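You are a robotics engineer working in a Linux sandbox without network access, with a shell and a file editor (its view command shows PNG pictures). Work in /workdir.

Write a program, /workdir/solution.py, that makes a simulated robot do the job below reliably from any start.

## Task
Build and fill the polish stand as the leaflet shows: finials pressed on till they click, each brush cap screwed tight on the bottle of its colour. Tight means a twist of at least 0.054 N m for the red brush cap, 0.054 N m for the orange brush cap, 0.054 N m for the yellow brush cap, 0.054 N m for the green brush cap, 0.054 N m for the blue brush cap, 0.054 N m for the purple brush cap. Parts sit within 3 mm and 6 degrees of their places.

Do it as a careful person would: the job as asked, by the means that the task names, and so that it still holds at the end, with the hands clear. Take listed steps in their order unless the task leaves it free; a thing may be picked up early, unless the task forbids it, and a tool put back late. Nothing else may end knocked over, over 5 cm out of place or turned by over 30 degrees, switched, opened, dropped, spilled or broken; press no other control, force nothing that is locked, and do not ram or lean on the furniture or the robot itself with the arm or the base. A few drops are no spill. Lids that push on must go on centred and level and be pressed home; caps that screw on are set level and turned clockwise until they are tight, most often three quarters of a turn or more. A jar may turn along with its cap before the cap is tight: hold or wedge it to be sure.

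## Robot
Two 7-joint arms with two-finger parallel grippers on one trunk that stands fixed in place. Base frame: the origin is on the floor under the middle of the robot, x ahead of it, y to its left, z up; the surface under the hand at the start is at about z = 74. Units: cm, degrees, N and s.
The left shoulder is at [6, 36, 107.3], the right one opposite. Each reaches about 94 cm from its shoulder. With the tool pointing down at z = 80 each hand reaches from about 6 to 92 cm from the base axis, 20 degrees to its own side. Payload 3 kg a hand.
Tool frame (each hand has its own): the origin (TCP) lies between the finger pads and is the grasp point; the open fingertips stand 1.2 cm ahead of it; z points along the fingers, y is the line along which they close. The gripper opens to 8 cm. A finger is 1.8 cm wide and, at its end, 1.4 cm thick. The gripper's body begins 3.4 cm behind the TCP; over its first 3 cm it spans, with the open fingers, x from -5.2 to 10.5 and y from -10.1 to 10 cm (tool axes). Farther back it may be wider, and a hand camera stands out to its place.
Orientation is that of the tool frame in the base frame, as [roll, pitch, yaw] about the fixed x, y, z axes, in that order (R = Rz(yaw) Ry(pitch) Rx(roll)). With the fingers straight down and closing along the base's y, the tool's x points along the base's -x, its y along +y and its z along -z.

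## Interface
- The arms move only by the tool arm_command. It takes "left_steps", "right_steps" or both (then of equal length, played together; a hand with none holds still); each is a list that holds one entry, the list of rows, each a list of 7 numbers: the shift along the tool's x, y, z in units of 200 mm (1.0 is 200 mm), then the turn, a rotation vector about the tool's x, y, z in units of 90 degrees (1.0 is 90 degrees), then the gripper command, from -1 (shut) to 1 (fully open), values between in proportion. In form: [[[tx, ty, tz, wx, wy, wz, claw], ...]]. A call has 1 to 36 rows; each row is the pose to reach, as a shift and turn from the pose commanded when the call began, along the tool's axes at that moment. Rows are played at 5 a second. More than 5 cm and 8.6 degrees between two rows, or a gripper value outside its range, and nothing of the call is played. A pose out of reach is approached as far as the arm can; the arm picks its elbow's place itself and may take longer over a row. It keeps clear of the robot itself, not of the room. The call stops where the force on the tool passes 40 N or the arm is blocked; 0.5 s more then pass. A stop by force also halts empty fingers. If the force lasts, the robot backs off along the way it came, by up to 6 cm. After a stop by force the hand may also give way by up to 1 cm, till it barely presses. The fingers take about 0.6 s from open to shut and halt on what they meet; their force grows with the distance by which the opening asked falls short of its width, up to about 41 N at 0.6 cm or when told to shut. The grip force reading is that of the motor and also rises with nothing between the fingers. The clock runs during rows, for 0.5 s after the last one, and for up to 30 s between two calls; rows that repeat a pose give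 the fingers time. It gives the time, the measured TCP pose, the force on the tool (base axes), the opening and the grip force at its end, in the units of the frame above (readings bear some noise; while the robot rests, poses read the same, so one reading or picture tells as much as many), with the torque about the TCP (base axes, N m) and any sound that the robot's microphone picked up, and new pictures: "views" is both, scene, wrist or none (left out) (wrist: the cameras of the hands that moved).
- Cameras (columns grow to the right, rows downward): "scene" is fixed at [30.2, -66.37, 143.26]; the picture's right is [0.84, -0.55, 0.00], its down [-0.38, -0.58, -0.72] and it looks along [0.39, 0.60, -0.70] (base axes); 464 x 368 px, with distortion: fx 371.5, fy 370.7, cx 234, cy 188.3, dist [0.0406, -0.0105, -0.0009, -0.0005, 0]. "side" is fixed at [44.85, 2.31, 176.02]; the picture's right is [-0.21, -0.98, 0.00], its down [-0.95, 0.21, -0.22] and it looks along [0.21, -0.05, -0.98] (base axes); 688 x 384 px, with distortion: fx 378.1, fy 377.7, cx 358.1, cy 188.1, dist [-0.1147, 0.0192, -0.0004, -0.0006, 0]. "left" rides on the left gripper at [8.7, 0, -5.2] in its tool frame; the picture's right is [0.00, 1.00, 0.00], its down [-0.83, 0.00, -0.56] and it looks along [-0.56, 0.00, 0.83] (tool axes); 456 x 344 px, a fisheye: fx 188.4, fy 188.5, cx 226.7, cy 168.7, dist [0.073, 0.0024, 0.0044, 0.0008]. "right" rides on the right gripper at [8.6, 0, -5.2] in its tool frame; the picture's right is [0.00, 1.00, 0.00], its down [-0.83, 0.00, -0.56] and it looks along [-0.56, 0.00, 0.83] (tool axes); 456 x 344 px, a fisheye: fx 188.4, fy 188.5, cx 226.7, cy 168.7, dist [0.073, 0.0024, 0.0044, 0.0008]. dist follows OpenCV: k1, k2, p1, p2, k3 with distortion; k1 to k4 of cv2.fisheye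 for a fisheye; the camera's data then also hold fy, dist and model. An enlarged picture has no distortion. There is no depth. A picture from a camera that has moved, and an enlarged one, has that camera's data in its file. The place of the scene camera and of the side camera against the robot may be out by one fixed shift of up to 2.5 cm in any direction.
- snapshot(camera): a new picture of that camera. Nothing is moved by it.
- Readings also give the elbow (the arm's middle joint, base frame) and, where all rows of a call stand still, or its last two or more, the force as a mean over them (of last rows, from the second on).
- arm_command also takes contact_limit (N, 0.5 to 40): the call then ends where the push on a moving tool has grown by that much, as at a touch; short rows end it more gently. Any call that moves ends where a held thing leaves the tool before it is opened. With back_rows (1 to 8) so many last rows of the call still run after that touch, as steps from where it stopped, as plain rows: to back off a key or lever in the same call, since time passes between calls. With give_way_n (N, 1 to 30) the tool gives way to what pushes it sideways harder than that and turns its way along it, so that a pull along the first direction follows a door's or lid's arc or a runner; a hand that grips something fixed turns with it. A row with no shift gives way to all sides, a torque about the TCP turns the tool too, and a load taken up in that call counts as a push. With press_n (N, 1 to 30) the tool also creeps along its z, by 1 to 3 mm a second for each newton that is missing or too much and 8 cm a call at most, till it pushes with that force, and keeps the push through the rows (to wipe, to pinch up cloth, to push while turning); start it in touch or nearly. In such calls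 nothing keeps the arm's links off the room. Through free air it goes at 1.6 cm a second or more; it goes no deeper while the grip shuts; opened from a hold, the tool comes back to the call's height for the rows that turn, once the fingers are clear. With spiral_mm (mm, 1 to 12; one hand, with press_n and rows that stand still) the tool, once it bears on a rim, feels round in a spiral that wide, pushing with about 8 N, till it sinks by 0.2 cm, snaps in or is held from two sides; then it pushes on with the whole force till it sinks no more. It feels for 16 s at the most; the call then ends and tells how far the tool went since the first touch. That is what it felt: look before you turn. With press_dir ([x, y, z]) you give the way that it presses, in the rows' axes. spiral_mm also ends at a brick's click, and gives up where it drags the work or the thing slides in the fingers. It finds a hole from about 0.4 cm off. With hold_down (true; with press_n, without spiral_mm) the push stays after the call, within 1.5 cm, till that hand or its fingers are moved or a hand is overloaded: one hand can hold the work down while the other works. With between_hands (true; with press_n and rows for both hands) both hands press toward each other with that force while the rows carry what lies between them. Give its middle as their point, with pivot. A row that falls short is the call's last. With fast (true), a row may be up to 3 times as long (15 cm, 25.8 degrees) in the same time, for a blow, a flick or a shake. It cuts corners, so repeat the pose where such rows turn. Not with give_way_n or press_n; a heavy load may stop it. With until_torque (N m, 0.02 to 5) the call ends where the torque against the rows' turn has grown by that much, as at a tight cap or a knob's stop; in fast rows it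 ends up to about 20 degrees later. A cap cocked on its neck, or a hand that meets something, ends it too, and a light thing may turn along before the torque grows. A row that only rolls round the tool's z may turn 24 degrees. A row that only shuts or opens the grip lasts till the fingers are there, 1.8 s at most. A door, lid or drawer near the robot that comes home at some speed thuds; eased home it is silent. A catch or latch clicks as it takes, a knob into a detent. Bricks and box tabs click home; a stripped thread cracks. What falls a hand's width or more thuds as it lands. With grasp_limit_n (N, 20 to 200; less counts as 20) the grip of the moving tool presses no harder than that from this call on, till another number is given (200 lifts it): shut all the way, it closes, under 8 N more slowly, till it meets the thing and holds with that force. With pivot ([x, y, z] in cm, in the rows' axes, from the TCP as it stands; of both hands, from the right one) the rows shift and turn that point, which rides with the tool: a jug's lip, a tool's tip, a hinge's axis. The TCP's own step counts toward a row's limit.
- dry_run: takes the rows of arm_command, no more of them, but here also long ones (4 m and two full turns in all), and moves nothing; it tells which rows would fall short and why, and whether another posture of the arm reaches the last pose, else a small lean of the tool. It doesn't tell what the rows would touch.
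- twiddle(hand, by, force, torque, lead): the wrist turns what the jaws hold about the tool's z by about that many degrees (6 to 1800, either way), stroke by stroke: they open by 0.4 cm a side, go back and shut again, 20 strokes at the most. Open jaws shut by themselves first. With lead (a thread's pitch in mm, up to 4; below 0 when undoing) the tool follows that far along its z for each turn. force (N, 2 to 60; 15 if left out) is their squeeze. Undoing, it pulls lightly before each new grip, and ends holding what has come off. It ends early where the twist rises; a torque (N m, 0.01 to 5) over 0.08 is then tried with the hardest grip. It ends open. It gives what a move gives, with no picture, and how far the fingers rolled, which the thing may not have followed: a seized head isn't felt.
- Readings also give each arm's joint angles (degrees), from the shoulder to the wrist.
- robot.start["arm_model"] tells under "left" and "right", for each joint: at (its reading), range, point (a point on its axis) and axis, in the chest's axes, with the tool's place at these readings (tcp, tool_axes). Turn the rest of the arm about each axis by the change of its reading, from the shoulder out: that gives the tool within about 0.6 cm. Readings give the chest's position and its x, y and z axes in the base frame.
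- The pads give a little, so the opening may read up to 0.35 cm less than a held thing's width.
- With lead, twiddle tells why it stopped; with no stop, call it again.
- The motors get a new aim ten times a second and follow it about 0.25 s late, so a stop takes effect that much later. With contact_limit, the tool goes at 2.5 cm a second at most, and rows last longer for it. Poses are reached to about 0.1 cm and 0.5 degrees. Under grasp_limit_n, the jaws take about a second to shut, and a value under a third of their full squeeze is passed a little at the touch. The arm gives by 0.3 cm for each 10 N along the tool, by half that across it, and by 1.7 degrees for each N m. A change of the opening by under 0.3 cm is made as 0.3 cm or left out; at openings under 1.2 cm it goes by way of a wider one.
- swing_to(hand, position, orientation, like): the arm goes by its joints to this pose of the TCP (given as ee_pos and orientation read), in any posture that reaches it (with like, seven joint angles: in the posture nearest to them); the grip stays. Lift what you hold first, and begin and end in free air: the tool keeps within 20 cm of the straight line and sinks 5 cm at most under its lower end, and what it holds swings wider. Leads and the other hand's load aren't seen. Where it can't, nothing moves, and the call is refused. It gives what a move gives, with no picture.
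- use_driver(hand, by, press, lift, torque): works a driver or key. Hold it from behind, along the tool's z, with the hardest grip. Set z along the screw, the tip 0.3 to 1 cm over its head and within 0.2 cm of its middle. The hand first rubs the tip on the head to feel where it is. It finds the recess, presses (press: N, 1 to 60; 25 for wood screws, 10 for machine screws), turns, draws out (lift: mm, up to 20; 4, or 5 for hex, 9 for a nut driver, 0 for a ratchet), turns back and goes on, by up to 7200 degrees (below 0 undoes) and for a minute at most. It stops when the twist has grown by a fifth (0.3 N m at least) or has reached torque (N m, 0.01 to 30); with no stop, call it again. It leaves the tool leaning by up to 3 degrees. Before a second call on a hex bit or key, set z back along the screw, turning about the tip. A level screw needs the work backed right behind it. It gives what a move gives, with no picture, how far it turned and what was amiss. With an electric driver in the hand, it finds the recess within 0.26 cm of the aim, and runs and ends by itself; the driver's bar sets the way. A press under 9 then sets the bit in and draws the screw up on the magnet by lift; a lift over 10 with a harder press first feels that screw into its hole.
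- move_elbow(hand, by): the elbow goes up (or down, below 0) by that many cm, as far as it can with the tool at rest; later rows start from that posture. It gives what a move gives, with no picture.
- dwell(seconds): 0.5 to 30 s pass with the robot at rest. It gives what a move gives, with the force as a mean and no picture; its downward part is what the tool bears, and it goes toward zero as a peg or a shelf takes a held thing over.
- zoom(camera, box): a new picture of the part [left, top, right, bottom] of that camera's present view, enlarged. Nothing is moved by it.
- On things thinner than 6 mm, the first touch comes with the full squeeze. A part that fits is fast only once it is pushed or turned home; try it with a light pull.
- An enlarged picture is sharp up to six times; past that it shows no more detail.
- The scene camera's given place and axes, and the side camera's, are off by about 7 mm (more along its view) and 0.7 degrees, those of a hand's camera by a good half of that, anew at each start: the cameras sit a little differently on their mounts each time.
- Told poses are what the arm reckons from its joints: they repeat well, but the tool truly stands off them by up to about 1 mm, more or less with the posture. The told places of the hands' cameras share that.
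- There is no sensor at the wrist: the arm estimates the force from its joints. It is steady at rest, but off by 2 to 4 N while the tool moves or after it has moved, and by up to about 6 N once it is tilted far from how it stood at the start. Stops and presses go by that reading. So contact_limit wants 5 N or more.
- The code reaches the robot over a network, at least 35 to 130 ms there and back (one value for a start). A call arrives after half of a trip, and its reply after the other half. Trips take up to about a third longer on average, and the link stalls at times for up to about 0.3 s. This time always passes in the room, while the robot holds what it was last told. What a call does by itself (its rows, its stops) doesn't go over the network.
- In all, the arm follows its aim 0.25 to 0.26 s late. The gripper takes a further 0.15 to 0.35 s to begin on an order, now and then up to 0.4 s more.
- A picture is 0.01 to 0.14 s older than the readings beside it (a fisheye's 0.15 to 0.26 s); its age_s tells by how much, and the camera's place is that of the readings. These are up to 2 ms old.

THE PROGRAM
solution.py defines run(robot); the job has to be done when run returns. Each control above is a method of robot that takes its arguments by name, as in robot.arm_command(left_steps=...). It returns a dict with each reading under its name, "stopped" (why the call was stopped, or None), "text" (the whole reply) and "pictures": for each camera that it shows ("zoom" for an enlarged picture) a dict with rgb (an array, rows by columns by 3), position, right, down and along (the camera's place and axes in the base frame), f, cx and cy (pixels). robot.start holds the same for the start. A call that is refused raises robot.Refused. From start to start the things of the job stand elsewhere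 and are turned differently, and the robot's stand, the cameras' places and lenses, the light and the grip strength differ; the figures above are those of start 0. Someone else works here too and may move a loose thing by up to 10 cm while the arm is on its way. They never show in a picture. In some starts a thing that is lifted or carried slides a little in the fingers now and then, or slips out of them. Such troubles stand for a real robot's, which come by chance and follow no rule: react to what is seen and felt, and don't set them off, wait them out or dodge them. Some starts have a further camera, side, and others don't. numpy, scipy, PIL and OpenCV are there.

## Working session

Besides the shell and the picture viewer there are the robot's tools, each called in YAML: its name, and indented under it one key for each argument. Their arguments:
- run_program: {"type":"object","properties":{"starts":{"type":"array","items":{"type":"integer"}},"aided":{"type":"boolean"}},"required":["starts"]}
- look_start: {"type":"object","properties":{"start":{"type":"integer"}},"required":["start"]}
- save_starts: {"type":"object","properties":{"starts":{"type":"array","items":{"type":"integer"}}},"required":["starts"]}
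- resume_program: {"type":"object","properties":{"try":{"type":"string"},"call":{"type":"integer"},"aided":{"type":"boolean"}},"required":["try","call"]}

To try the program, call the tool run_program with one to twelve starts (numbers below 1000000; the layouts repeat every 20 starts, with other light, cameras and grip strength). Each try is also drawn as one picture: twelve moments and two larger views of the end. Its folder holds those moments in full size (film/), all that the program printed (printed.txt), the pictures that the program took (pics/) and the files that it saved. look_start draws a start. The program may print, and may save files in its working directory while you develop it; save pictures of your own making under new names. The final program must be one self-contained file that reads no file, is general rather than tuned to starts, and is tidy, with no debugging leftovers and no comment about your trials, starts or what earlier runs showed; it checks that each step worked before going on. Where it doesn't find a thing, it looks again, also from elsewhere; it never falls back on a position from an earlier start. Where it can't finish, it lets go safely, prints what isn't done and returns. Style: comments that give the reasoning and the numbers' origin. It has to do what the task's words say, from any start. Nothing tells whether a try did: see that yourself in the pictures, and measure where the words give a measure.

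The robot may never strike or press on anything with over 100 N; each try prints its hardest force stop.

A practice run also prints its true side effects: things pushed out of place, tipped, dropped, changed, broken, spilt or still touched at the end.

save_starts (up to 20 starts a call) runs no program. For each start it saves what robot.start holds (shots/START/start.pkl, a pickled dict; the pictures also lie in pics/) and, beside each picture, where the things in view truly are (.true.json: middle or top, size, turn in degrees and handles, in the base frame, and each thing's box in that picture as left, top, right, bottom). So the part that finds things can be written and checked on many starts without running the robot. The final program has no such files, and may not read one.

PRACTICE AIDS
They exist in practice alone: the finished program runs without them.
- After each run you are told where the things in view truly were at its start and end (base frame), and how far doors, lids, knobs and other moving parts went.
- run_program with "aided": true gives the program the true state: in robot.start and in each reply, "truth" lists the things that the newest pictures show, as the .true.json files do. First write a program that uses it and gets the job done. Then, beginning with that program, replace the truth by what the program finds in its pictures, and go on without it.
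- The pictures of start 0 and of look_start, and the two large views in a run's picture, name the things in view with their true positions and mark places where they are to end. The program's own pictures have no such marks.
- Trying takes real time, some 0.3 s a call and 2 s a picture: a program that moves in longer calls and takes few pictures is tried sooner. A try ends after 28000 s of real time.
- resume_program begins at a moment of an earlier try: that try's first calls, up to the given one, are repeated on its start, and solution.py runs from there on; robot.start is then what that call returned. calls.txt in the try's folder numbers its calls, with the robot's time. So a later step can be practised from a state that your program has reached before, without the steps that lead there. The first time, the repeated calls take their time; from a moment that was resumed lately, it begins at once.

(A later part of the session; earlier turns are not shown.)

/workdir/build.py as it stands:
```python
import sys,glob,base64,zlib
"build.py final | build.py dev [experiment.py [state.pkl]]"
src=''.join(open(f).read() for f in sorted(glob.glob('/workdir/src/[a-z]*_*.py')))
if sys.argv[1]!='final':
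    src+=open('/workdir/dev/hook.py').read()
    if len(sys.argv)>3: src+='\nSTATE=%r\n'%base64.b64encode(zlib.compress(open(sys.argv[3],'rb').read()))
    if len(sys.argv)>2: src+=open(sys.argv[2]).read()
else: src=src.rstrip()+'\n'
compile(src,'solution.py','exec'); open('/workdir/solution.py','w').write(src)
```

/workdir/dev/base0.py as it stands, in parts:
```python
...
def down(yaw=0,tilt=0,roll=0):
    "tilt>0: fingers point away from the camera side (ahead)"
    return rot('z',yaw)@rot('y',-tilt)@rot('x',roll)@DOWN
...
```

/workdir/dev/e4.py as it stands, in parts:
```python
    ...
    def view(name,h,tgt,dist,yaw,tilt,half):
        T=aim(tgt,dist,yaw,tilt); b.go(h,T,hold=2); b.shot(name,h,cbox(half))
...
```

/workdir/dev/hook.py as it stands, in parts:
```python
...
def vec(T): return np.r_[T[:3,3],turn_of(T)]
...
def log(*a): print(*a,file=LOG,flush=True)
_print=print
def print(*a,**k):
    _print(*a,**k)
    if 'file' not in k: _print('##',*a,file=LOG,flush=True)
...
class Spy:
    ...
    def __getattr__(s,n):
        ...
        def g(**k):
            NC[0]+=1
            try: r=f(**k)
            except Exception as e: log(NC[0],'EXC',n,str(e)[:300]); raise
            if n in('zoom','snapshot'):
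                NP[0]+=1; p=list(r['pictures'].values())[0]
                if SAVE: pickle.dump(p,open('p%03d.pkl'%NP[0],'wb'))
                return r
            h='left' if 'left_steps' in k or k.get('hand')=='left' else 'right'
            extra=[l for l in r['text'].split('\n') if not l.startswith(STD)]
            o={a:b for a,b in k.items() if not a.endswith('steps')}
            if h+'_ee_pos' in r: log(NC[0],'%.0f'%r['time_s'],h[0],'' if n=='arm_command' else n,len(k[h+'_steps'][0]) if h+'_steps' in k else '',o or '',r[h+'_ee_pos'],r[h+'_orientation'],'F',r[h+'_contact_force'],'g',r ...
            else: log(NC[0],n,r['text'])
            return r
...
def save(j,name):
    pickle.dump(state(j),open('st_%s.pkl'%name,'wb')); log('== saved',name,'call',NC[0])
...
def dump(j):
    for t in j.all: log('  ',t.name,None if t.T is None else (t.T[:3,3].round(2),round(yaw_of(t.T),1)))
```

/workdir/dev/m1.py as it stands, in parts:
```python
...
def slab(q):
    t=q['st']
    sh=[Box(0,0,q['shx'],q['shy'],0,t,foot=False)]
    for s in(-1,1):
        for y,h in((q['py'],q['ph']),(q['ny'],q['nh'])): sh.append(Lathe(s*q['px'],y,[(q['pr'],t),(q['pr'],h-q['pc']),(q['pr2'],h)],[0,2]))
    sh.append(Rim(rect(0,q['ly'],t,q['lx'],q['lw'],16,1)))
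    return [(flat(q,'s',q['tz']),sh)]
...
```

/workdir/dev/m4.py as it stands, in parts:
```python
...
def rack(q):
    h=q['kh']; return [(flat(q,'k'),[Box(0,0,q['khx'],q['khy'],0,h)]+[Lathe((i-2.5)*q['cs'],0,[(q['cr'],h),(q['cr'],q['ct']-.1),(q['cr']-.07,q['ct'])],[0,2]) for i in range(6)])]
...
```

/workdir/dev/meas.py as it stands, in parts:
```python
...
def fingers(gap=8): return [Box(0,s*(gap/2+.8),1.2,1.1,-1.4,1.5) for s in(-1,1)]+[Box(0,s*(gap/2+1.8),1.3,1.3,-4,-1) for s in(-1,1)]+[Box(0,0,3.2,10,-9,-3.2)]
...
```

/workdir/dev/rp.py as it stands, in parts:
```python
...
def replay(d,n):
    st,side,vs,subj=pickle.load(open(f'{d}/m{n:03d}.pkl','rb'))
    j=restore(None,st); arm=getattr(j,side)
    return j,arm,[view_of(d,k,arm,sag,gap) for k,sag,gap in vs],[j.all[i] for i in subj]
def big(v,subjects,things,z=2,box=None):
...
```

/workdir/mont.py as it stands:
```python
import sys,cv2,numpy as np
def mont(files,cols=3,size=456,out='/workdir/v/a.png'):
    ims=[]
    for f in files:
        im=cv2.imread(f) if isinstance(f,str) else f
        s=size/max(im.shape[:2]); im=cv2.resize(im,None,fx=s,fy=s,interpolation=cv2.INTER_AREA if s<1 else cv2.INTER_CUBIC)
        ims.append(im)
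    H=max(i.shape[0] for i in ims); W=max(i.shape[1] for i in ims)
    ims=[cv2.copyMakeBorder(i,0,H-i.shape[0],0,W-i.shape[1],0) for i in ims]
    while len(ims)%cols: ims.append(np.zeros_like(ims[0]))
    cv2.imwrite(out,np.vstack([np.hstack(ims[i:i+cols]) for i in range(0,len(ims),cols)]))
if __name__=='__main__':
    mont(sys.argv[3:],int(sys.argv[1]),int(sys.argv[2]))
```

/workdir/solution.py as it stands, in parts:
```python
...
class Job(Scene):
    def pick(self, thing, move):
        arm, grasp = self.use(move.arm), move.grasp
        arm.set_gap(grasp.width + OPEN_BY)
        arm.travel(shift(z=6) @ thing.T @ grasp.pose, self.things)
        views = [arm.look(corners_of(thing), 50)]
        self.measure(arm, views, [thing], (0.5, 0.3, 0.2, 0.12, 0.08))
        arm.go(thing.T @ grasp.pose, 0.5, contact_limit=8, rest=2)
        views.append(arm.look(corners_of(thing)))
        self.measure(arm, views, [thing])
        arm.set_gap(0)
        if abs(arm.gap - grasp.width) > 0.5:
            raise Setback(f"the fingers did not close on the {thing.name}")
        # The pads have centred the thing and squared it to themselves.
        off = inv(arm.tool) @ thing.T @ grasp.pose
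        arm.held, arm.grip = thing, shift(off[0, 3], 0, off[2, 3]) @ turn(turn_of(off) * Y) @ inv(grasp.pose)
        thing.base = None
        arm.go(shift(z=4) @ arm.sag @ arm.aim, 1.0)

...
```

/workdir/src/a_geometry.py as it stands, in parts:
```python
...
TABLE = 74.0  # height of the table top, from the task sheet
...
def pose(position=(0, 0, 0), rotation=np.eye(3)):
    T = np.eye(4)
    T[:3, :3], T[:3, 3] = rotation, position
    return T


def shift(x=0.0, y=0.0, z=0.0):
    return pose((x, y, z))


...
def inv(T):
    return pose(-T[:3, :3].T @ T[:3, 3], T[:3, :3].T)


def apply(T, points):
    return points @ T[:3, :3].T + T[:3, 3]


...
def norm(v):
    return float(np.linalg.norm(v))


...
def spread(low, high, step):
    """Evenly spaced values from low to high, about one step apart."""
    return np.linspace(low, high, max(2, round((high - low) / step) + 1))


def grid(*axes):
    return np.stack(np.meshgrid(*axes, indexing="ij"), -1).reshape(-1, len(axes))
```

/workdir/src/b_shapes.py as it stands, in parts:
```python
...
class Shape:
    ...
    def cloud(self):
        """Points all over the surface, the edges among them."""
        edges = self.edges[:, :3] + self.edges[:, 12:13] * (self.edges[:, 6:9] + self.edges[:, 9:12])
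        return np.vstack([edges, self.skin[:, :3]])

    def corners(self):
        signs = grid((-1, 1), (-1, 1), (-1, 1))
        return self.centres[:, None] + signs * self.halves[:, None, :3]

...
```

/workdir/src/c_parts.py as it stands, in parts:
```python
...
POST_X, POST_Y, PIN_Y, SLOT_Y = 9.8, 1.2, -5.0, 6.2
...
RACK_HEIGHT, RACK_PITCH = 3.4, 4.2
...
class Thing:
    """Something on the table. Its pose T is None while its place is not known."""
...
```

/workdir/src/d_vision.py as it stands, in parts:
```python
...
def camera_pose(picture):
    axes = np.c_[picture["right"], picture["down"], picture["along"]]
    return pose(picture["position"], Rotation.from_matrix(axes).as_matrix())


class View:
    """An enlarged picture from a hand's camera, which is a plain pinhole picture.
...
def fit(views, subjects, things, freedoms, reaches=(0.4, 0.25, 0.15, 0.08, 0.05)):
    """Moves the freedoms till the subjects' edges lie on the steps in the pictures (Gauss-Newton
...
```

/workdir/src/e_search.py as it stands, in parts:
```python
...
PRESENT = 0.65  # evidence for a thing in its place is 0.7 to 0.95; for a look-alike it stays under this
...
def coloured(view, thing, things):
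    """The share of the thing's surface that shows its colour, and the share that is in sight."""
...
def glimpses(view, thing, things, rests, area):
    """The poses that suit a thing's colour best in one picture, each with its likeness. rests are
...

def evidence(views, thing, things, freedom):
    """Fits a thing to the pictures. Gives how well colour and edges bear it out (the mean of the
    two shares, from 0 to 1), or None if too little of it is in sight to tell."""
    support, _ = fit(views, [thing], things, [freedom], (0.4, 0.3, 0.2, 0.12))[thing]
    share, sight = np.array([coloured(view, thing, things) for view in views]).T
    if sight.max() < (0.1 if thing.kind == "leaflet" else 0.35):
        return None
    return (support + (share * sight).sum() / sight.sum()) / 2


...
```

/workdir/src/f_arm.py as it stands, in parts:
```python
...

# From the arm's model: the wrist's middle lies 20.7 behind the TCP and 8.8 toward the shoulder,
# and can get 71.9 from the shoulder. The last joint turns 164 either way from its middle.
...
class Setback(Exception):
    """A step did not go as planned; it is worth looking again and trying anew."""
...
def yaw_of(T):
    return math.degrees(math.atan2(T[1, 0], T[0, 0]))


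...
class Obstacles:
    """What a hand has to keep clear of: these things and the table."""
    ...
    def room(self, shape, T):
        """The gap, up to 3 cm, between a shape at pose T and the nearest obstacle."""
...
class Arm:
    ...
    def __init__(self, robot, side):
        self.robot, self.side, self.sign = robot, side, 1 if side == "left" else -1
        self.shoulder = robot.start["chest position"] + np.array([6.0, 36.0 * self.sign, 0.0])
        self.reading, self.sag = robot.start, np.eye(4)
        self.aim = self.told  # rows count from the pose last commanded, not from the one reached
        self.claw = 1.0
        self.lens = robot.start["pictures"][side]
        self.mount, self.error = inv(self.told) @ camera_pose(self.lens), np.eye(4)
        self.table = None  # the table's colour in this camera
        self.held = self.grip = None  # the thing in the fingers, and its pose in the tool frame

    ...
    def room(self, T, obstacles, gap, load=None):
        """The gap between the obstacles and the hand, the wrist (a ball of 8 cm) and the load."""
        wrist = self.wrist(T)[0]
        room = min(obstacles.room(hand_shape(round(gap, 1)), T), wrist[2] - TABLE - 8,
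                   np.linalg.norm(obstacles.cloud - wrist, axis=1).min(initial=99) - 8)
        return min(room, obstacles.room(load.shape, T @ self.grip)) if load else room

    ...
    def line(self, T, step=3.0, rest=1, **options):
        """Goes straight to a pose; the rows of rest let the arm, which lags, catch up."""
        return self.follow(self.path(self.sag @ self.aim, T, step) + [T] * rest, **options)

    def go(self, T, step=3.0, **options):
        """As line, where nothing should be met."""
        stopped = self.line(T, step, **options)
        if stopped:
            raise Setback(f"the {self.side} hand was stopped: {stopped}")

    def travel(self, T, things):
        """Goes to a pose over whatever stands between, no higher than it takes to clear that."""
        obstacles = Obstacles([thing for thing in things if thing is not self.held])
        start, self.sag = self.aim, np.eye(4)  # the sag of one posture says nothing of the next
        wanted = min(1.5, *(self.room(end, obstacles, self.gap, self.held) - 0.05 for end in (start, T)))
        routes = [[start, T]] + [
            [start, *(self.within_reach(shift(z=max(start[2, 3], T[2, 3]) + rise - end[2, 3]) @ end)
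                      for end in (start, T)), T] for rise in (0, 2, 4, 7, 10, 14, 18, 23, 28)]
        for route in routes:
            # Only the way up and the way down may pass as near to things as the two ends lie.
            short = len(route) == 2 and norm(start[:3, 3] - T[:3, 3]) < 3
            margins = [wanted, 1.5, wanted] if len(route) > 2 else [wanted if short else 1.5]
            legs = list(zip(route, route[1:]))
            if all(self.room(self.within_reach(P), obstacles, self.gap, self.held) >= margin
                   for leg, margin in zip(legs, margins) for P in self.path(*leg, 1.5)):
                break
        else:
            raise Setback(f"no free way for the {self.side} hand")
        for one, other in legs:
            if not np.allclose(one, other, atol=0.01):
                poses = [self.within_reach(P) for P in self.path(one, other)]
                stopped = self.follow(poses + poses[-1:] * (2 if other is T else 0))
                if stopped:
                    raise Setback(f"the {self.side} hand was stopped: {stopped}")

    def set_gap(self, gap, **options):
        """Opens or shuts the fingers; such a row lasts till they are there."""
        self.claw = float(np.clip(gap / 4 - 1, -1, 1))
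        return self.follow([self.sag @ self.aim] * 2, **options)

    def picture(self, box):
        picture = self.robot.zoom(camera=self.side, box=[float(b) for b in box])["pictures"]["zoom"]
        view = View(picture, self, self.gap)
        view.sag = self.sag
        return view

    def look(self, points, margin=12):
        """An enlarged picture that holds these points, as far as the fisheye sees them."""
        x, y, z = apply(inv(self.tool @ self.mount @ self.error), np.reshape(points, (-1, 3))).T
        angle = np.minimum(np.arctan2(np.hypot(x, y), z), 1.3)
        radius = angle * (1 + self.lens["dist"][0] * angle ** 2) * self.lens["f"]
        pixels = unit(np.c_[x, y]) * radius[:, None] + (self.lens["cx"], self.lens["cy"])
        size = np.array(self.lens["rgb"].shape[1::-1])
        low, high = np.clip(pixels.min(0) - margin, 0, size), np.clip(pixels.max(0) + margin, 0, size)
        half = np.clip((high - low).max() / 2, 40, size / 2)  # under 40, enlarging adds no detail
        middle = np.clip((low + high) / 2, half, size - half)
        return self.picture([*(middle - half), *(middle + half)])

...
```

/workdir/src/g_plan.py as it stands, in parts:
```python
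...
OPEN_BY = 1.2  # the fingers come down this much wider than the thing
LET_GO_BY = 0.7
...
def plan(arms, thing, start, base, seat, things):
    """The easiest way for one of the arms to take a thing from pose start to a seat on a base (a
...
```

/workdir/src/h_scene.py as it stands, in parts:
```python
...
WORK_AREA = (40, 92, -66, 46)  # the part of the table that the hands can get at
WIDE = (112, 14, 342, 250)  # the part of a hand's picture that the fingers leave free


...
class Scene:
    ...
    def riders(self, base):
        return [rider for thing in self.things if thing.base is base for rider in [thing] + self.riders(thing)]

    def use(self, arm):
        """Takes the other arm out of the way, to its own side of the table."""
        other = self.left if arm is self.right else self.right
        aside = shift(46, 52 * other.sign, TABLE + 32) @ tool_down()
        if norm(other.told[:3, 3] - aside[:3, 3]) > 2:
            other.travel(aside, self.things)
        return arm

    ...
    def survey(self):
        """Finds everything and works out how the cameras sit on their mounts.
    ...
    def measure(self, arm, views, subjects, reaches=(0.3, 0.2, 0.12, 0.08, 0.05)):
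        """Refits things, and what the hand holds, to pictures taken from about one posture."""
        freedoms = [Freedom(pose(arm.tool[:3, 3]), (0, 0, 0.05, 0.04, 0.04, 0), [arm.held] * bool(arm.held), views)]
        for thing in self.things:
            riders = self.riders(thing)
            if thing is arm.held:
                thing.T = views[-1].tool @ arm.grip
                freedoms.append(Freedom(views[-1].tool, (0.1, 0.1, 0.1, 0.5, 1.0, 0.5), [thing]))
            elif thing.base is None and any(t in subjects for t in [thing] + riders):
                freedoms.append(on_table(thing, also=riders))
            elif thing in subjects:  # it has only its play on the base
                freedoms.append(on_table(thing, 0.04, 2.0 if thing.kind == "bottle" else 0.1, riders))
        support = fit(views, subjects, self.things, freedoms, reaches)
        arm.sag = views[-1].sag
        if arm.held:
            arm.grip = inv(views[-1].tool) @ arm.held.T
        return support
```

```bash
cd /workdir && python3 - <<'E'
import re
def sub(f,a,b,n=1):
    s=open(f).read(); assert a in s,(f,a); open(f,'w').write(s.replace(a,b,n))
f='src/f_arm.py'
sub(f,'''        self.mount, self.error = inv(self.told) @ camera_pose(self.lens), np.eye(4)
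''','''        self.mount = pose(CAMERA_AT, (inv(self.told) @ camera_pose(self.lens))[:3, :3])
        self.error = np.eye(4)
''')
sub(f,'''# From the arm's model''','''CAMERA_AT = (8.65, 0, -5.15)  # a hand's camera in the tool frame, from the task sheet

# From the arm's model''')
sub(f,'''        start, self.sag = self.aim, np.eye(4)  # the sag of one posture says nothing of the next
''','''        start = self.sag @ self.aim
''')
sub(f,'''        view = View(picture, self, self.gap)
        view.sag = self.sag
        return view
''','''        return View(picture, self, self.gap)
''')
sub(f,'''        size = np.array(self.lens["rgb"].shape[1::-1])
''','''        size = np.array([self.lens["rgb"].shape[1], WIDE[3] + 12])
''')
sub(f,'''CAMERA_AT =''','''WIDE = (112, 14, 342, 250)  # the part of a hand's picture that its body leaves free
CAMERA_AT =''')
sub('src/h_scene.py','''WIDE = (112, 14, 342, 250)  # the part of a hand's picture that the fingers leave free
''','')
f='src/e_search.py'
s=open(f).read(); i=s.index('def evidence(')
s=s[:i]+'''def weigh(views, thing, things, starts, freedom=on_table):
    """Fits a thing to the pictures from each of these poses. Gives the best evidence, which is the
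    mean of the shares of its edges and of its colour that show, and the pose that has it. Where
    too little of it is in sight to tell, the evidence is 0."""
    best = (0.0, starts[0])
    for T in starts:
        trial = Thing(thing.kind, thing.colour, T=T)
        company = [other for other in things if other is not thing] + [trial]
        support, _ = fit(views, [trial], company, [freedom(trial)], (0.4, 0.3, 0.2, 0.12))[trial]
        share, sight = np.array([coloured(view, trial, company) for view in views]).T
        if sight.max() > (0.1 if thing.kind == "leaflet" else 0.3):
            evidence = (support + (share * sight).sum() / sight.sum()) / 2
            if evidence > best[0] + 0.01:  # among equals the earlier start is the likelier
                best = (evidence, trial.T)
    return best


def near(thing, T):
    """Starts for a fit round a pose. The long edges of a long thing fit anywhere along it."""
    steps = (0, -0.7, 0.7, -1.4, 1.4) if thing.shape.halves[0, 0] > 5 else (0,)
    return [T @ shift(x) for x in steps]


def search(views, thing, things, rests, area, freedom=on_table):
    """Looks for a thing in some pictures. Gives its pose, or None."""
    others = [other for other in things if other is not thing]
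    candidates = [glimpse for view in views for glimpse in glimpses(view, thing, others, rests, area)]
    best, best_pose = 0, None
    for score, T in sorted(candidates, key=lambda c: -c[0])[:8]:
        evidence, T = weigh(views, thing, others, [T], freedom)
        if evidence > PRESENT and evidence + score / 3 > best:
            best, best_pose = evidence + score / 3, T
    return None if best_pose is None else weigh(views, thing, others, near(thing, best_pose), freedom)[1]
'''
open(f,'w').write(s)
f='src/h_scene.py'
sub(f,'''        arm.sag = views[-1].sag
''','''        arm.sag = views[-1].tool @ inv(arm.told)
''')
E
cat > src/i_job.py <<'E'


# ----------------------------------------------------------------------------------------------
# Taking things and setting them down.
# ----------------------------------------------------------------------------------------------

# Where a thing is to go: its base (None for the table), its pose on it, and how far it has to be
# lowered from the first touch.
Place = collections.namedtuple("Place", "base seat depth")
COARSE = (0.5, 0.3, 0.2, 0.12, 0.08, 0.05)


def corners_of(thing):
    return apply(thing.T, thing.shape.corners().reshape(-1, 3))


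def frame_of(base):
    return np.eye(4) if base is None else base.T


class Hands(Scene):

    def confirm(self, arm, thing):
        """Looks whether a thing is where it is thought to be, and measures it there."""
        views = [arm.look(corners_of(thing), 25)]
        evidence, T = weigh(views, thing, self.things, near(thing, thing.T))
        note("confirm", thing.name, evidence, vec(inv(thing.T) @ T))
        if evidence < PRESENT:
            raise Setback(f"the {thing.name} is not where it was")
        self.move_to(thing, T)
        self.measure(arm, views, [thing])

    def pick(self, thing, move):
        arm, grasp = self.use(move.arm), move.grasp
        arm.set_gap(grasp.width + OPEN_BY)
        arm.travel(shift(z=6) @ thing.T @ grasp.pose, self.things)
        self.confirm(arm, thing)
        arm.go(shift(z=3.5) @ thing.T @ grasp.pose, 1.0, rest=0, contact_limit=10)
        arm.go(thing.T @ grasp.pose, 0.4, rest=2, contact_limit=10)
        arm.set_gap(0)
        if abs(arm.gap - grasp.width) > 0.4:
            raise Setback(f"the fingers did not close on the {thing.name}")
        # While it still stands on its base its height is known, which makes this the best moment
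        # to measure how it lies in the fingers.
        self.measure(arm, [arm.look(corners_of(thing))], [thing], COARSE)
        arm.held, arm.grip, thing.base = thing, inv(arm.tool) @ thing.T, None
        note("grip", vec(arm.grip @ grasp.pose))
        arm.go(shift(z=4) @ arm.sag @ arm.aim, 0.8)

    def aim_at(self, arm, place):
        """Measures the load and the place in the same pictures, so that the camera's own errors
        fall out of the difference."""
        thing = arm.held
        mouth = apply(frame_of(place.base) @ shift(z=place.depth) @ place.seat, grid((-1.5, 1.5), (-1.5, 1.5), [0]))
        views, subjects = [arm.look([*corners_of(thing), *mouth])], [thing]
        if place.base is not None:
            stand = [self.slab] + [t for t in self.riders(self.slab) if t.kind in ("riser", "bar")]
            subjects += {*stand, place.base} if place.base is not self.rack else [self.rack]
            views.insert(0, arm.look(corners_of(subjects[-1] if place.base is self.rack else self.slab)))
        self.measure(arm, views, subjects, COARSE)

    def put(self, arm, place):
        """Lowers the load into its place. Gives how far it stayed above the seat."""
        thing = arm.held

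        def tool_for(height):
            return frame_of(place.base) @ shift(z=height) @ place.seat @ inv(arm.grip)

        def height():
            return thing.T[2, 3] - (frame_of(place.base) @ place.seat)[2, 3]

        def off():
            return vec(inv(frame_of(place.base) @ place.seat) @ thing.T)

        arm.travel(tool_for(place.depth + 1.5), self.things)
        self.aim_at(arm, place)
        arm.go(tool_for(place.depth + 0.4), 0.3, rest=2)
        note("hover", off())
        stopped = arm.line(tool_for(max(place.depth - 0.6, 0)), 0.1, contact_limit=8)
        note("entry", off(), stopped)
        if height() > place.depth - 0.4 and place.depth > 0.5:
            raise Setback(f"the {thing.name} did not enter")
        for _ in range(3):
            if height() > 0.15:
                arm.line(tool_for(0.03), 0.25, contact_limit=18)
                note("deep", off())
        return height()

    def let_go(self, arm, place):
        thing, arm.held = arm.held, None
        arm.set_gap(arm.gap + LET_GO_BY)
        thing.T, thing.base = frame_of(place.base) @ place.seat, place.base
        arm.go(shift(z=5) @ arm.sag @ arm.aim, 1.0)

    def fetch(self, thing, place):
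        """Takes a thing into a hand that can bring it to its place. Gives that arm and the place
        with the seat turned as it suits the hand."""
        move = plan(self.arms, thing, thing.T, frame_of(place.base), place.seat, self.things)
        if move is None:
            self.relay(thing, place)
            move = plan(self.arms, thing, thing.T, frame_of(place.base), place.seat, self.things)
        if move is None:
            raise Setback(f"neither hand can bring the {thing.name} to its place")
        note("plan", thing.name, move.arm.side, vec(move.grasp.pose), move.cost)
        self.pick(thing, move)
        return move.arm, place._replace(seat=move.seat)

    def relay(self, thing, place):
        """Hands a thing on by way of a spot that both arms reach."""
        others = [other for other in self.things if other is not thing]
        obstacles = Obstacles(others)
        if thing.kind == "cap":
            spots = [Place(self.rack, shift(RACK_PITCH * (k - 2.5), 0, RACK_HEIGHT), 2.8) for k in range(6)]
            spots = [s for s in spots if all(norm((self.rack.T @ s.seat - cap.T)[:3, 3]) > 2 for cap in self.caps.values())]
        else:
            spots = [Place(None, shift(x, y, TABLE), 0) for x, y in grid(spread(44, 68, 4), spread(-16, 16, 4))]
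            spots = [s for s in spots if obstacles.room(thing.shape, shift(z=3) @ s.seat) > 2.9 and
                     np.linalg.norm(obstacles.cloud[:, :2] - s.seat[:2, 3], axis=1).min() > 6]
            spots.sort(key=lambda s: norm(s.seat[:2, 3] - (54, 0)))
        options = []
        for spot in spots[:8]:
            T = frame_of(spot.base) @ spot.seat
            first = plan(self.arms, thing, thing.T, frame_of(spot.base), spot.seat, self.things)
            second = first and plan(self.arms, thing, T, frame_of(place.base), place.seat, self.things)
            if second:
                options.append((first.cost + second.cost, first, spot))
        if options:
            _, move, spot = min(options, key=lambda option: option[0])
            spot = spot._replace(seat=move.seat)
            note("relay", thing.name, move.arm.side, vec(spot.seat))
            self.pick(thing, move)
            self.put(move.arm, spot)
            self.let_go(move.arm, spot)


class Job(Hands):
    pass
E
python3 - <<'E'
def sub(f,a,b,n=1):
    s=open(f).read(); assert a in s,(f,a); open(f,'w').write(s.replace(a,b,n))
sub('/workdir/src/h_scene.py','''    def use(self, arm):''','''    def move_to(self, thing, T):
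        motion = T @ inv(thing.T)
        for part in [thing] + self.riders(thing):
            part.T = motion @ part.T

    def use(self, arm):''')
sub('/workdir/dev/hook.py','''_print=print''','''def note(*a): log('  >',*[('%.2f'%x if isinstance(x,float) else x[:40] if isinstance(x,str) else x) for x in a])
_print=print''')
sub('/workdir/dev/hook.py',"""' | '.join(extra))""","""' | '.join(extra).replace('the force on the tool changed by as much as was asked; the commanded pose now lies on the row\\'s line, as far along as the tool got','TOUCH'))""")
E
cat > dev/x1.py <<'E'
def run(robot):
    j=Job(Spy(robot)); j.survey(); dump(j); save(j,'survey')
    steps=[(j.riser,Place(j.slab,shift(0,POST_Y,2.2),5.8)),(j.bars[0],Place(j.slab,shift(0,PIN_Y,2.2),1.7)),(j.bars[1],Place(j.slab,shift(0,POST_Y,5.6),2.4))]
    for k,(t,place) in enumerate(steps):
        arm,place=j.fetch(t,place); left=j.put(arm,place)
        if left>.3: return
        j.let_go(arm,place); j.confirm(arm,t); save(j,'s%d'%k)
E
python3 build.py dev dev/x1.py
```

```text
(no output)
```

run_program:
  starts: [2,41]

```text
start 2: the program crashed; ended at 140 s after 80 calls; force stops 0; side effects: ps bar0 is still touched; picture: runs/013_start2/film.png
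truly, at the start (base frame, cm): marble slab middle [67.9, -20.0, 78.0], turned -93.0 degrees; riser block middle [78.4, -48.5, 75.7], turned -90.0 degrees; well bar middle [47.4, -37.0, 74.7], turned -93.0 degrees; well bar middle [60.5, -47.7, 74.7], turned -60.0 degrees; colour sign middle [81.3, 2.8, 82.6], turned -89.0 degrees; red polish bottle middle [65.1, -3.7, 76.3], turned -123.0 degrees; orange polish bottle middle [50.3, -7.4, 76.3], turned -122.0 degrees; yellow polish bottle middle [67.2, 18.8, 76.3], turned -69.0 degrees; green polish bottle middle [66.0, 9.4, 76.3], turned -126.0 degrees; blue polish bottle middle [49.2, 4.4, 76.3], turned -94.0 degrees; purple polish bottle middle [55.7, -1.2, 76.3], turned -63.0 degrees; brass finial middle [79.1, -17.2, 74.9], turned -115.0 degrees; brass finial middle [79.3, -22.1, 74.9], turned -89.0 degrees; red brush cap middle [74.2, 13.4, 77.8], turned -88.0 degrees; orange brush cap middle [74.6, 0.8, 77.8], turned -88.0 degrees; yellow brush cap middle [73.8, 21.8, 77.8], turned -88.0 degrees
truly, at the end (base frame, cm): marble slab middle [67.9, -20.0, 78.0], turned -93.0 degrees; riser block middle [69.1, -20.1, 77.9], turned -93.0 degrees; well bar middle [68.3, -21.3, 82.7], turned -91.0 degrees; well bar middle [62.9, -19.8, 76.9], turned -93.0 degrees; colour sign middle [81.3, 2.8, 82.6], turned -89.0 degrees; red polish bottle middle [65.1, -3.7, 76.3], turned -123.0 degrees; orange polish bottle middle [50.3, -7.4, 76.3], turned -122.0 degrees; yellow polish bottle middle [67.2, 18.8, 76.3], turned -69.0 degrees; green polish bottle middle [66.0, 9.4, 76.3], turned -126.0 degrees; blue polish bottle middle [49.2, 4.4, 76.3], turned -94.0 degrees; purple polish bottle middle [55.7, -1.2, 76.3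], turned -63.0 degrees; brass finial middle [79.1, -17.2, 74.9], turned -115.0 degrees; brass finial middle [79.3, -22.1, 74.9], turned -89.0 degrees; red brush cap middle [74.2, 13.4, 77.8], turned -88.0 degrees; orange brush cap middle [74.6, 0.8, 77.8], turned -88.0 degrees; yellow brush cap middle [73.8, 21.8, 77.8], turned -88.0 degrees
Traceback (most recent call last):
  File "solution.py", line 1291, in run
    arm,place=j.fetch(t,place); left=j.put(arm,place)
                                     ~~~~~^^^^^^^^^^^
  File "solution.py", line 1161, in put
    raise Setback(f"the {thing.name} did not enter")
<run_path>.Setback: the well bar did not enter

start 41: the program crashed; ended at 89 s after 40 calls; force stops 0; side effects: ps riser is still touched; picture: runs/013_start41/film.png
truly, at the start (base frame, cm): marble slab middle [62.9, -17.1, 78.0], turned -93.0 degrees; riser block middle [74.5, -42.4, 75.7], turned -83.0 degrees; well bar middle [47.7, -39.9, 74.7], turned -85.0 degrees; well bar middle [59.2, -44.2, 74.7], turned -77.0 degrees; colour sign middle [83.3, 3.1, 82.6], turned -108.0 degrees; red polish bottle middle [63.9, 10.6, 76.3], turned -105.0 degrees; orange polish bottle middle [51.1, -2.0, 76.3], turned -100.0 degrees; yellow polish bottle middle [54.6, 15.8, 76.3], turned -116.0 degrees; green polish bottle middle [47.6, 17.1, 76.3], turned -62.0 degrees; blue polish bottle middle [57.2, -1.1, 76.3], turned -111.0 degrees; purple polish bottle middle [62.8, 1.4, 76.3], turned -112.0 degrees; brass finial middle [79.8, -21.5, 74.9], turned -69.0 degrees; brass finial middle [82.2, -13.7, 74.9], turned -92.0 degrees; red brush cap middle [73.3, 15.3, 77.8], turned -90.0 degrees; orange brush cap middle [73.4, 2.7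, 77.8], turned -90.0 degrees; yellow brush cap middle [73.2, 23.7, 77.8], turned -90.0 degrees
truly, at the end (base frame, cm): marble slab middle [62.9, -17.1, 78.0], turned -93.0 degrees; riser block middle [61.8, -17.0, 83.7], turned -94.0 degrees; well bar middle [47.7, -39.9, 74.7], turned -85.0 degrees; well bar middle [59.2, -44.2, 74.7], turned -77.0 degrees; colour sign middle [83.3, 3.1, 82.6], turned -108.0 degrees; red polish bottle middle [63.9, 10.6, 76.3], turned -105.0 degrees; orange polish bottle middle [51.1, -2.0, 76.3], turned -100.0 degrees; yellow polish bottle middle [54.6, 15.8, 76.3], turned -116.0 degrees; green polish bottle middle [47.6, 17.1, 76.3], turned -62.0 degrees; blue polish bottle middle [57.2, -1.1, 76.3], turned -111.0 degrees; purple polish bottle middle [62.8, 1.4, 76.3], turned -112.0 degrees; brass finial middle [79.8, -21.5, 74.9], turned -69.0 degrees; brass finial middle [82.2, -13.7, 74.9], turned -92.0 degrees; red brush cap middle [73.3, 15.3, 77.8], turned -90.0 degrees; orange brush cap middle [73.4, 2.7, 77.8], turned -90.0 degrees; yellow brush cap middle [73.2, 23.7, 77.8], turned -90.0 degrees
Traceback (most recent call last):
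  File "solution.py", line 1291, in run
    arm,place=j.fetch(t,place); left=j.put(arm,place)
                                     ~~~~~^^^^^^^^^^^
  File "solution.py", line 1161, in put
    raise Setback(f"the {thing.name} did not enter")
<run_path>.Setback: the riser did not enter
```

```bash
cd /workdir && sed -n '/saved survey/,$p' runs/013_start2/log.txt | cut -c1-220; grep -m1 slab runs/013_start41/log.txt;  sed -n '/saved survey/,$p' runs/013_start41/log.txt | cut -c1-220
```

```text
== saved survey call 25
  > plan riser right [  0.86  -0.     2.58 177.27  -0.    31.26] 0.49
26 63 l  16  [45.97, 51.99, 106.03] [179.9, 0.0, 180.0] F [-0.3, -0.3, 0.3] g 8.0 0.2 
27 64 r  2  [45.95, -52.0, 105.96] [179.9, -0.2, 179.9] F [0.0, -0.1, 1.0] g 5.8 0.1 
28 68 r  16  [78.43, -49.33, 82.56] [180.0, -19.9, -89.9] F [-1.5, -0.1, 0.3] g 5.8 0.0 
  > confirm riser 0.90 [-0.03 -0.01 -0.   -0.    0.    0.02]
   measure [12] sag [-0.05 -0.01  0.06] riser 0.95/73 [ 0.02 -0.   -0.01]
30 70 r  3 {'contact_limit': 10} [78.51, -49.4, 80.05] [180.0, -19.9, -90.0] F [-1.1, 0.3, 0.0] g 5.8 0.1 
31 73 r  11 {'contact_limit': 10} [78.45, -49.37, 76.55] [180.0, -19.9, -90.0] F [-1.2, 0.3, -0.4] g 5.8 0.1 
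32 74 r  2  [78.44, -49.37, 76.55] [180.0, -20.0, -89.9] F [-0.8, 0.4, -0.5] g 4.58 23.0 
   measure [13] sag [-0.05  0.   -0.03] riser 0.94/53 [-0.02  0.02  0.05]
  > grip [-0.03 -0.02 -0.01  0.03  0.03 -0.12]
34 76 r  6  [78.48, -49.36, 80.58] [180.0, -20.0, -90.0] F [-0.6, -1.1, -1.3] g 4.58 23.0 
35 77 r  2  [78.48, -49.3, 86.01] [179.9, -19.9, -89.9] F [-1.3, 0.4, -2.0] g 4.58 22.2 
36 79 r  8  [68.98, -21.06, 85.99] [179.9, -20.1, -92.9] F [-0.5, 0.1, -2.0] g 4.58 23.5 
   measure [15, 14] sag [-0.05  0.03 -0.  ] riser 0.90/85 [-0.02 -0.01  0.    0.03  0.2   0.04] slab 0.96/114 [-0.08  0.04  0.08]
39 81 r  6  [69.06, -20.97, 84.92] [179.9, -19.6, -92.8] F [-0.4, 0.8, -0.8] g 4.58 23.6 
  > hover [ 0.03 -0.    6.16 -0.06  0.17 -0.19]
40 84 r  11 {'contact_limit': 8} [69.09, -20.91, 83.93] [179.9, -19.6, -92.8] F [-1.5, 0.0, -1.0] g 4.58 23.1 
  > entry [-0.03  0.03  5.17 -0.06  0.17 -0.19] None
41 89 r  20 {'contact_limit': 18} [69.06, -20.99, 79.04] [179.9, -19.6, -92.7] F [-2.0, 1.6, -1.3] g 4.58 22.7 
42 90 r  2 {'contact_limit': 18} [69.07, -20.98, 78.79] [179.9, -19.7, -92.8] F [-1.5, 1.4, -0.9] g 4.58 22.9 
  > deep [ 0.05  0.01  0.03 -0.06  0.07 -0.19]
43 91 r  2  [69.08, -20.93, 78.8] [179.9, -19.7, -92.7] F [0.4, 0.0, 0.8] g 5.28 0.0 
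44 93 r  6  [68.99, -20.95, 83.78] [179.9, -19.7, -92.7] F [-0.8, 0.7, -0.1] g 5.28 0.0 
  > confirm riser 0.92 [-0.03 -0.03 -0.    0.    0.   -0.12]
   measure [16] sag [-0.08  0.02 -0.03] riser 0.94/65 [ 0.03  0.   -0.04]
== saved s0 call 45
  > plan well bar right [   3.      0.      1.5   127.28 -127.28   -0.  ] 1.76
46 94 r  2  [69.0, -20.94, 83.79] [179.9, -19.7, -92.8] F [-0.8, 0.6, -0.1] g 4.49 0.1 
47 95 r  1  [68.98, -20.99, 85.82] [179.9, -19.6, -92.7] F [-1.6, -0.5, -1.4] g 4.49 0.0 
48 98 r  10  [62.07, -50.28, 85.83] [179.9, 0.0, -150.3] F [-1.4, 1.0, 0.2] g 4.49 0.0 
49 99 r  4  [62.07, -50.29, 81.46] [-180.0, -0.1, -150.2] F [0.0, 0.7, 0.9] g 4.49 0.1 
  > confirm well bar 0.90 [-0.    0.02  0.    0.   -0.   -0.01]
   measure [17] sag [ 0.03 -0.04  0.06] well bar 0.97/137 [-0.   -0.   -0.02]
51 101 r  3 {'contact_limit': 10} [62.1, -50.26, 79.0] [-180.0, -0.1, -150.2] F [-0.2, 1.4, 1.4] g 4.49 0.0 
52 103 r  11 {'contact_limit': 10} [62.12, -50.24, 75.54] [-180.0, -0.1, -150.2] F [-1.4, 0.5, 0.2] g 4.49 0.0 
53 105 r  2  [62.12, -50.23, 75.53] [-180.0, -0.1, -150.2] F [-1.4, 0.3, 0.5] g 3.22 23.1 
   measure [18] sag [ 0.03 -0.06  0.07] well bar 1.00/108 [ 0.01 -0.02 -0.06]
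  > grip [ 0.02 -0.02 -0.    0.06 -0.17  0.02]
55 107 r  6  [62.09, -50.21, 79.5] [-180.0, -0.1, -150.2] F [-1.7, -0.2, 0.3] g 3.22 23.5 
56 108 r  1  [62.04, -50.25, 82.91] [-180.0, -0.2, -150.2] F [-0.5, -0.7, 0.1] g 3.22 23.2 
57 109 r  7  [62.86, -22.71, 82.94] [-179.9, -0.1, 177.9] F [-0.5, 0.3, -0.2] g 3.22 23.2 
58 111 r  3  [62.85, -22.77, 80.93] [179.9, -0.1, 177.5] F [-0.1, -0.3, -1.2] g 3.22 22.9 
   measure [20, 19] sag [ 0.02 -0.04  0.06] well bar 0.97/217 [-0.01 -0.01  0.02 -0.04 -0.   -0.03] slab 0.80/108 [ 0.08  0.03 -0.6 ] riser 0.88/53 [ 0.13  0.02 -0.57]
61 113 r  6  [62.84, -22.71, 79.86] [179.9, -0.1, 177.3] F [0.9, -1.0, -0.9] g 3.22 23.0 
  > hover [-0.03 -0.03  2.13  0.02  0.12  0.23]
62 115 r  11 {'contact_limit': 8} [62.81, -22.75, 78.9] [179.8, -0.2, 177.2] F [-1.2, 0.3, 0.1] g 3.22 23.4 
  > entry [ 0.01 -0.05  1.18 -0.08  0.22  0.13] None
63 117 r  6 {'contact_limit': 18} [62.81, -22.71, 77.79] [179.8, -0.2, 177.0] F [-0.7, 0.9, -0.2] g 3.22 22.8 
  > deep [-0.03 -0.05  0.07 -0.08  0.22 -0.07]
64 118 r  2  [62.81, -22.71, 77.8] [179.8, -0.1, 177.0] F [-0.1, 0.6, 0.4] g 3.94 0.0 
65 120 r  6  [62.84, -22.74, 82.8] [179.8, -0.1, 177.1] F [-0.9, 0.2, 0.5] g 3.94 0.0 
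  > confirm well bar 0.86 [-0.03 -0.06 -0.   -0.   -0.    0.36]
   measure [21] sag [-0.02  0.04  0.1 ] well bar 0.92/131 [-0.    0.02 -0.01]
== saved s1 call 66
  > plan well bar right [   3.      0.      1.5   127.28 -127.28   -0.  ] 1.78
67 122 r  2  [62.83, -22.74, 82.8] [179.8, -0.1, 177.0] F [-0.9, 0.2, 0.6] g 4.44 0.1 
68 124 r  8  [47.21, -40.05, 81.48] [180.0, 0.3, 177.0] F [-0.1, 0.3, 0.5] g 4.44 0.0 
  > confirm well bar 0.93 [-0.01  0.05  0.    0.    0.   -0.03]
   measure [22] sag [ 0.02 -0.05  0.07] well bar 0.97/137 [ 0.   -0.01  0.  ]
70 126 r  3 {'contact_limit': 10} [47.25, -40.0, 78.99] [-180.0, 0.3, 177.1] F [-0.4, 1.1, 1.4] g 4.44 0.1 
71 129 r  11 {'contact_limit': 10} [47.26, -40.03, 75.49] [-180.0, 0.3, 177.1] F [-0.2, 0.4, 0.7] g 4.44 0.1 
72 130 r  2  [47.26, -40.03, 75.48] [-180.0, 0.3, 177.1] F [-0.5, 0.6, 1.0] g 3.22 23.4 
   measure [23] sag [ 0.01 -0.03  0.05] well bar 0.99/108 [ 0.   -0.02 -0.05]
  > grip [ 0.01 -0.02 -0.03  0.03  0.25 -0.11]
74 132 r  6  [47.29, -40.04, 79.55] [-180.0, 0.3, 177.1] F [-1.4, -0.9, -0.7] g 3.22 22.6 
75 133 r  2  [47.24, -39.99, 85.1] [-179.9, 0.2, 177.6] F [-0.5, -1.3, -0.2] g 3.22 22.7 
76 135 r  7  [69.81, -22.03, 84.87] [-179.8, 0.4, 177.0] F [0.3, 0.4, 0.6] g 3.22 22.8 
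   measure [25, 24] sag [-0.   -0.04  0.04] well bar 0.94/217 [ 0.   -0.01  0.02 -0.02 -0.23 -0.07] slab 0.88/201 [-0.06  0.01  0.37] well bar 0.81/284 [0.01 0.03 0.17] riser 0.96/112 [-0.09  0.04  0.41]
79 138 r  12  [68.2, -24.33, 83.5] [180.0, 0.1, 177.0] F [0.0, 0.7, 4.5] g 3.22 22.7 
  > hover [ 1.34 -0.81  2.42  0.04  0.03 -0.07]
80 140 r  9 {'contact_limit': 8} [68.25, -24.28, 83.5] [-180.0, 0.3, 179.3] F [-1.3, 0.6, -0.9] g 3.22 22.7 stopped in row 4 (right hand): TOUCH
  > entry [ 1.29 -0.88  2.42  0.24  0.04  2.23] stopped in row 4 (right hand): the force
   slab (array([ 62.96, -17.12,  74.  ]), 86.7)
== saved survey call 25
  > plan riser right [  0.86  -0.     2.58 177.27  -0.    31.26] 0.49
26 69 l  16  [45.97, 52.09, 106.03] [180.0, 0.0, -179.9] F [0.4, 0.2, 0.8] g 8.0 0.2 
27 70 r  2  [46.01, -52.02, 106.0] [179.8, -0.1, -179.9] F [-1.5, -0.8, 1.3] g 5.8 0.1 
28 74 r  17  [74.6, -43.24, 82.59] [180.0, -19.8, -82.7] F [-1.6, -1.1, 0.7] g 5.8 0.0 
  > confirm riser 0.98 [-0.01  0.02 -0.    0.   -0.    0.06]
   measure [12] sag [-0.02  0.08 -0.01] riser 0.95/73 [ 0.01 -0.   -0.  ]
30 76 r  3 {'contact_limit': 10} [74.73, -43.31, 80.06] [180.0, -19.8, -82.8] F [-0.3, -1.6, -0.3] g 5.8 0.1 
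31 78 r  11 {'contact_limit': 10} [74.67, -43.32, 76.58] [180.0, -19.8, -82.8] F [-1.1, -1.0, 0.4] g 5.8 0.0 
32 80 r  2  [74.66, -43.32, 76.58] [180.0, -19.8, -82.8] F [-1.4, -0.8, 0.5] g 4.6 41.0 
   measure [13] sag [-0.03  0.1  -0.01] riser 0.95/53 [-0.   -0.05 -0.01]
  > grip [-0.01  0.    0.02 -0.09  0.21 -0.08]
34 82 r  6  [74.66, -43.29, 80.58] [180.0, -19.8, -82.8] F [-1.1, -2.4, -3.1] g 4.6 40.9 
35 83 r  2  [74.73, -43.3, 86.07] [180.0, -19.8, -82.8] F [-1.6, -1.2, -0.4] g 4.6 41.2 
36 85 r  8  [61.81, -17.97, 86.08] [-179.8, -19.8, -93.3] F [-1.3, -1.8, -2.2] g 4.6 40.9 
   measure [15, 14] sag [-0.04  0.   -0.03] riser 0.90/84 [-0.03 -0.01  0.03  0.07  0.4   0.09] slab 0.79/138 [-0.    0.02 -0.27]
39 87 r  6  [61.74, -17.95, 85.03] [179.8, -19.5, -93.6] F [-2.4, 0.2, -0.4] g 4.6 40.7 
  > hover [-0.02 -0.03  6.23 -0.19 -0.07 -0.13]
40 89 r  11 {'contact_limit': 8} [61.82, -17.93, 84.59] [-179.8, -19.6, -93.9] F [-2.4, -0.9, 1.6] g 4.6 41.3 stopped in row 10 (right hand): TOUCH
  > entry [-0.04  0.07  5.79  0.19 -0.17 -0.3 ] stopped in row 10 (right hand): the forc
```

```bash
cd /workdir && d=runs/013_start2; python3 mont.py 4 450 $d/o014.jpg $d/o015.jpg $d/o016.jpg $d/o018.jpg $d/o019.jpg $d/o020.jpg $d/o021.jpg $d/o025.jpg
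```

```text
(no output)
```

View /workdir/v/a.png

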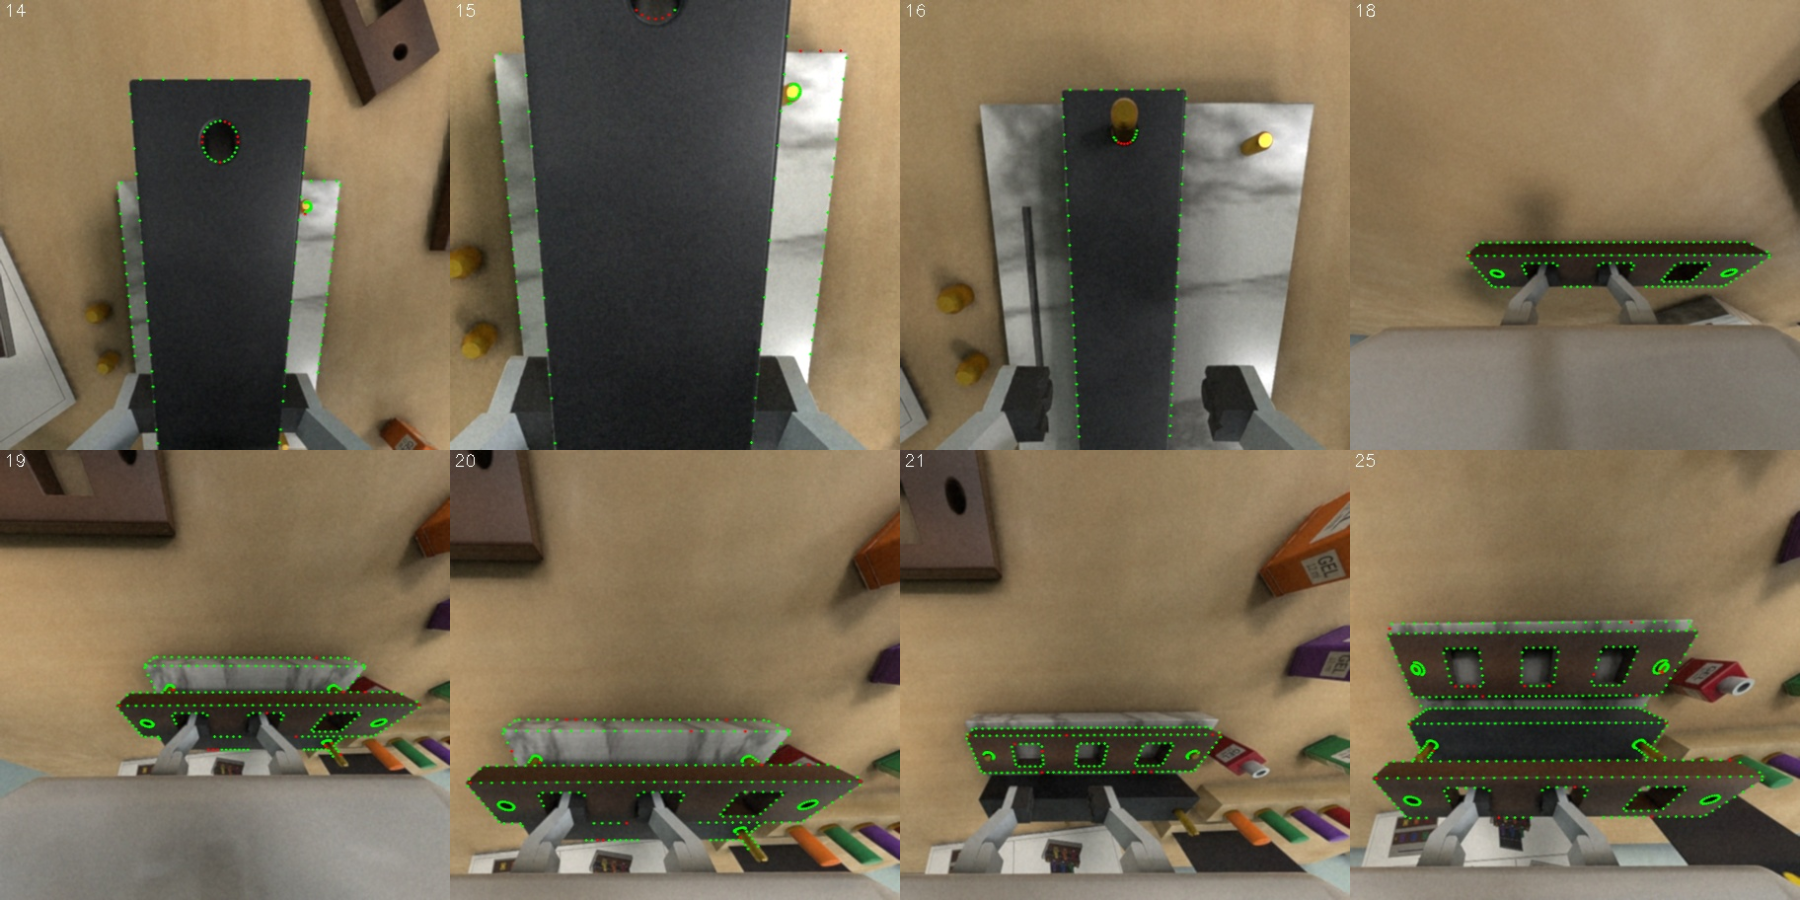

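```bash
cd /workdir && cat > dev/u2.py <<'E'
exec(open('/workdir/dev/rp.py').read())
d='runs/013_start2'
j,arm,V,S=replay(d,19); print(yaw_of(j.slab.T),j.slab.T[:3,3]); ims=[big(V[0],S,j.things,5,(40,255,360,345))]
j.measure(arm,V,S,COARSE); print(yaw_of(j.slab.T),j.slab.T[:3,3])
ims.append(big(V[0],S,j.things,5,(40,255,360,345)))
mont(ims,1,1600)
E
OMP_NUM_THREADS=1 python3 dev/u2.py
```

```text
-92.52510817436166 [ 67.91 -19.91  74.  ]
-93.12319421189743 [ 67.93 -19.98  74.  ]
```

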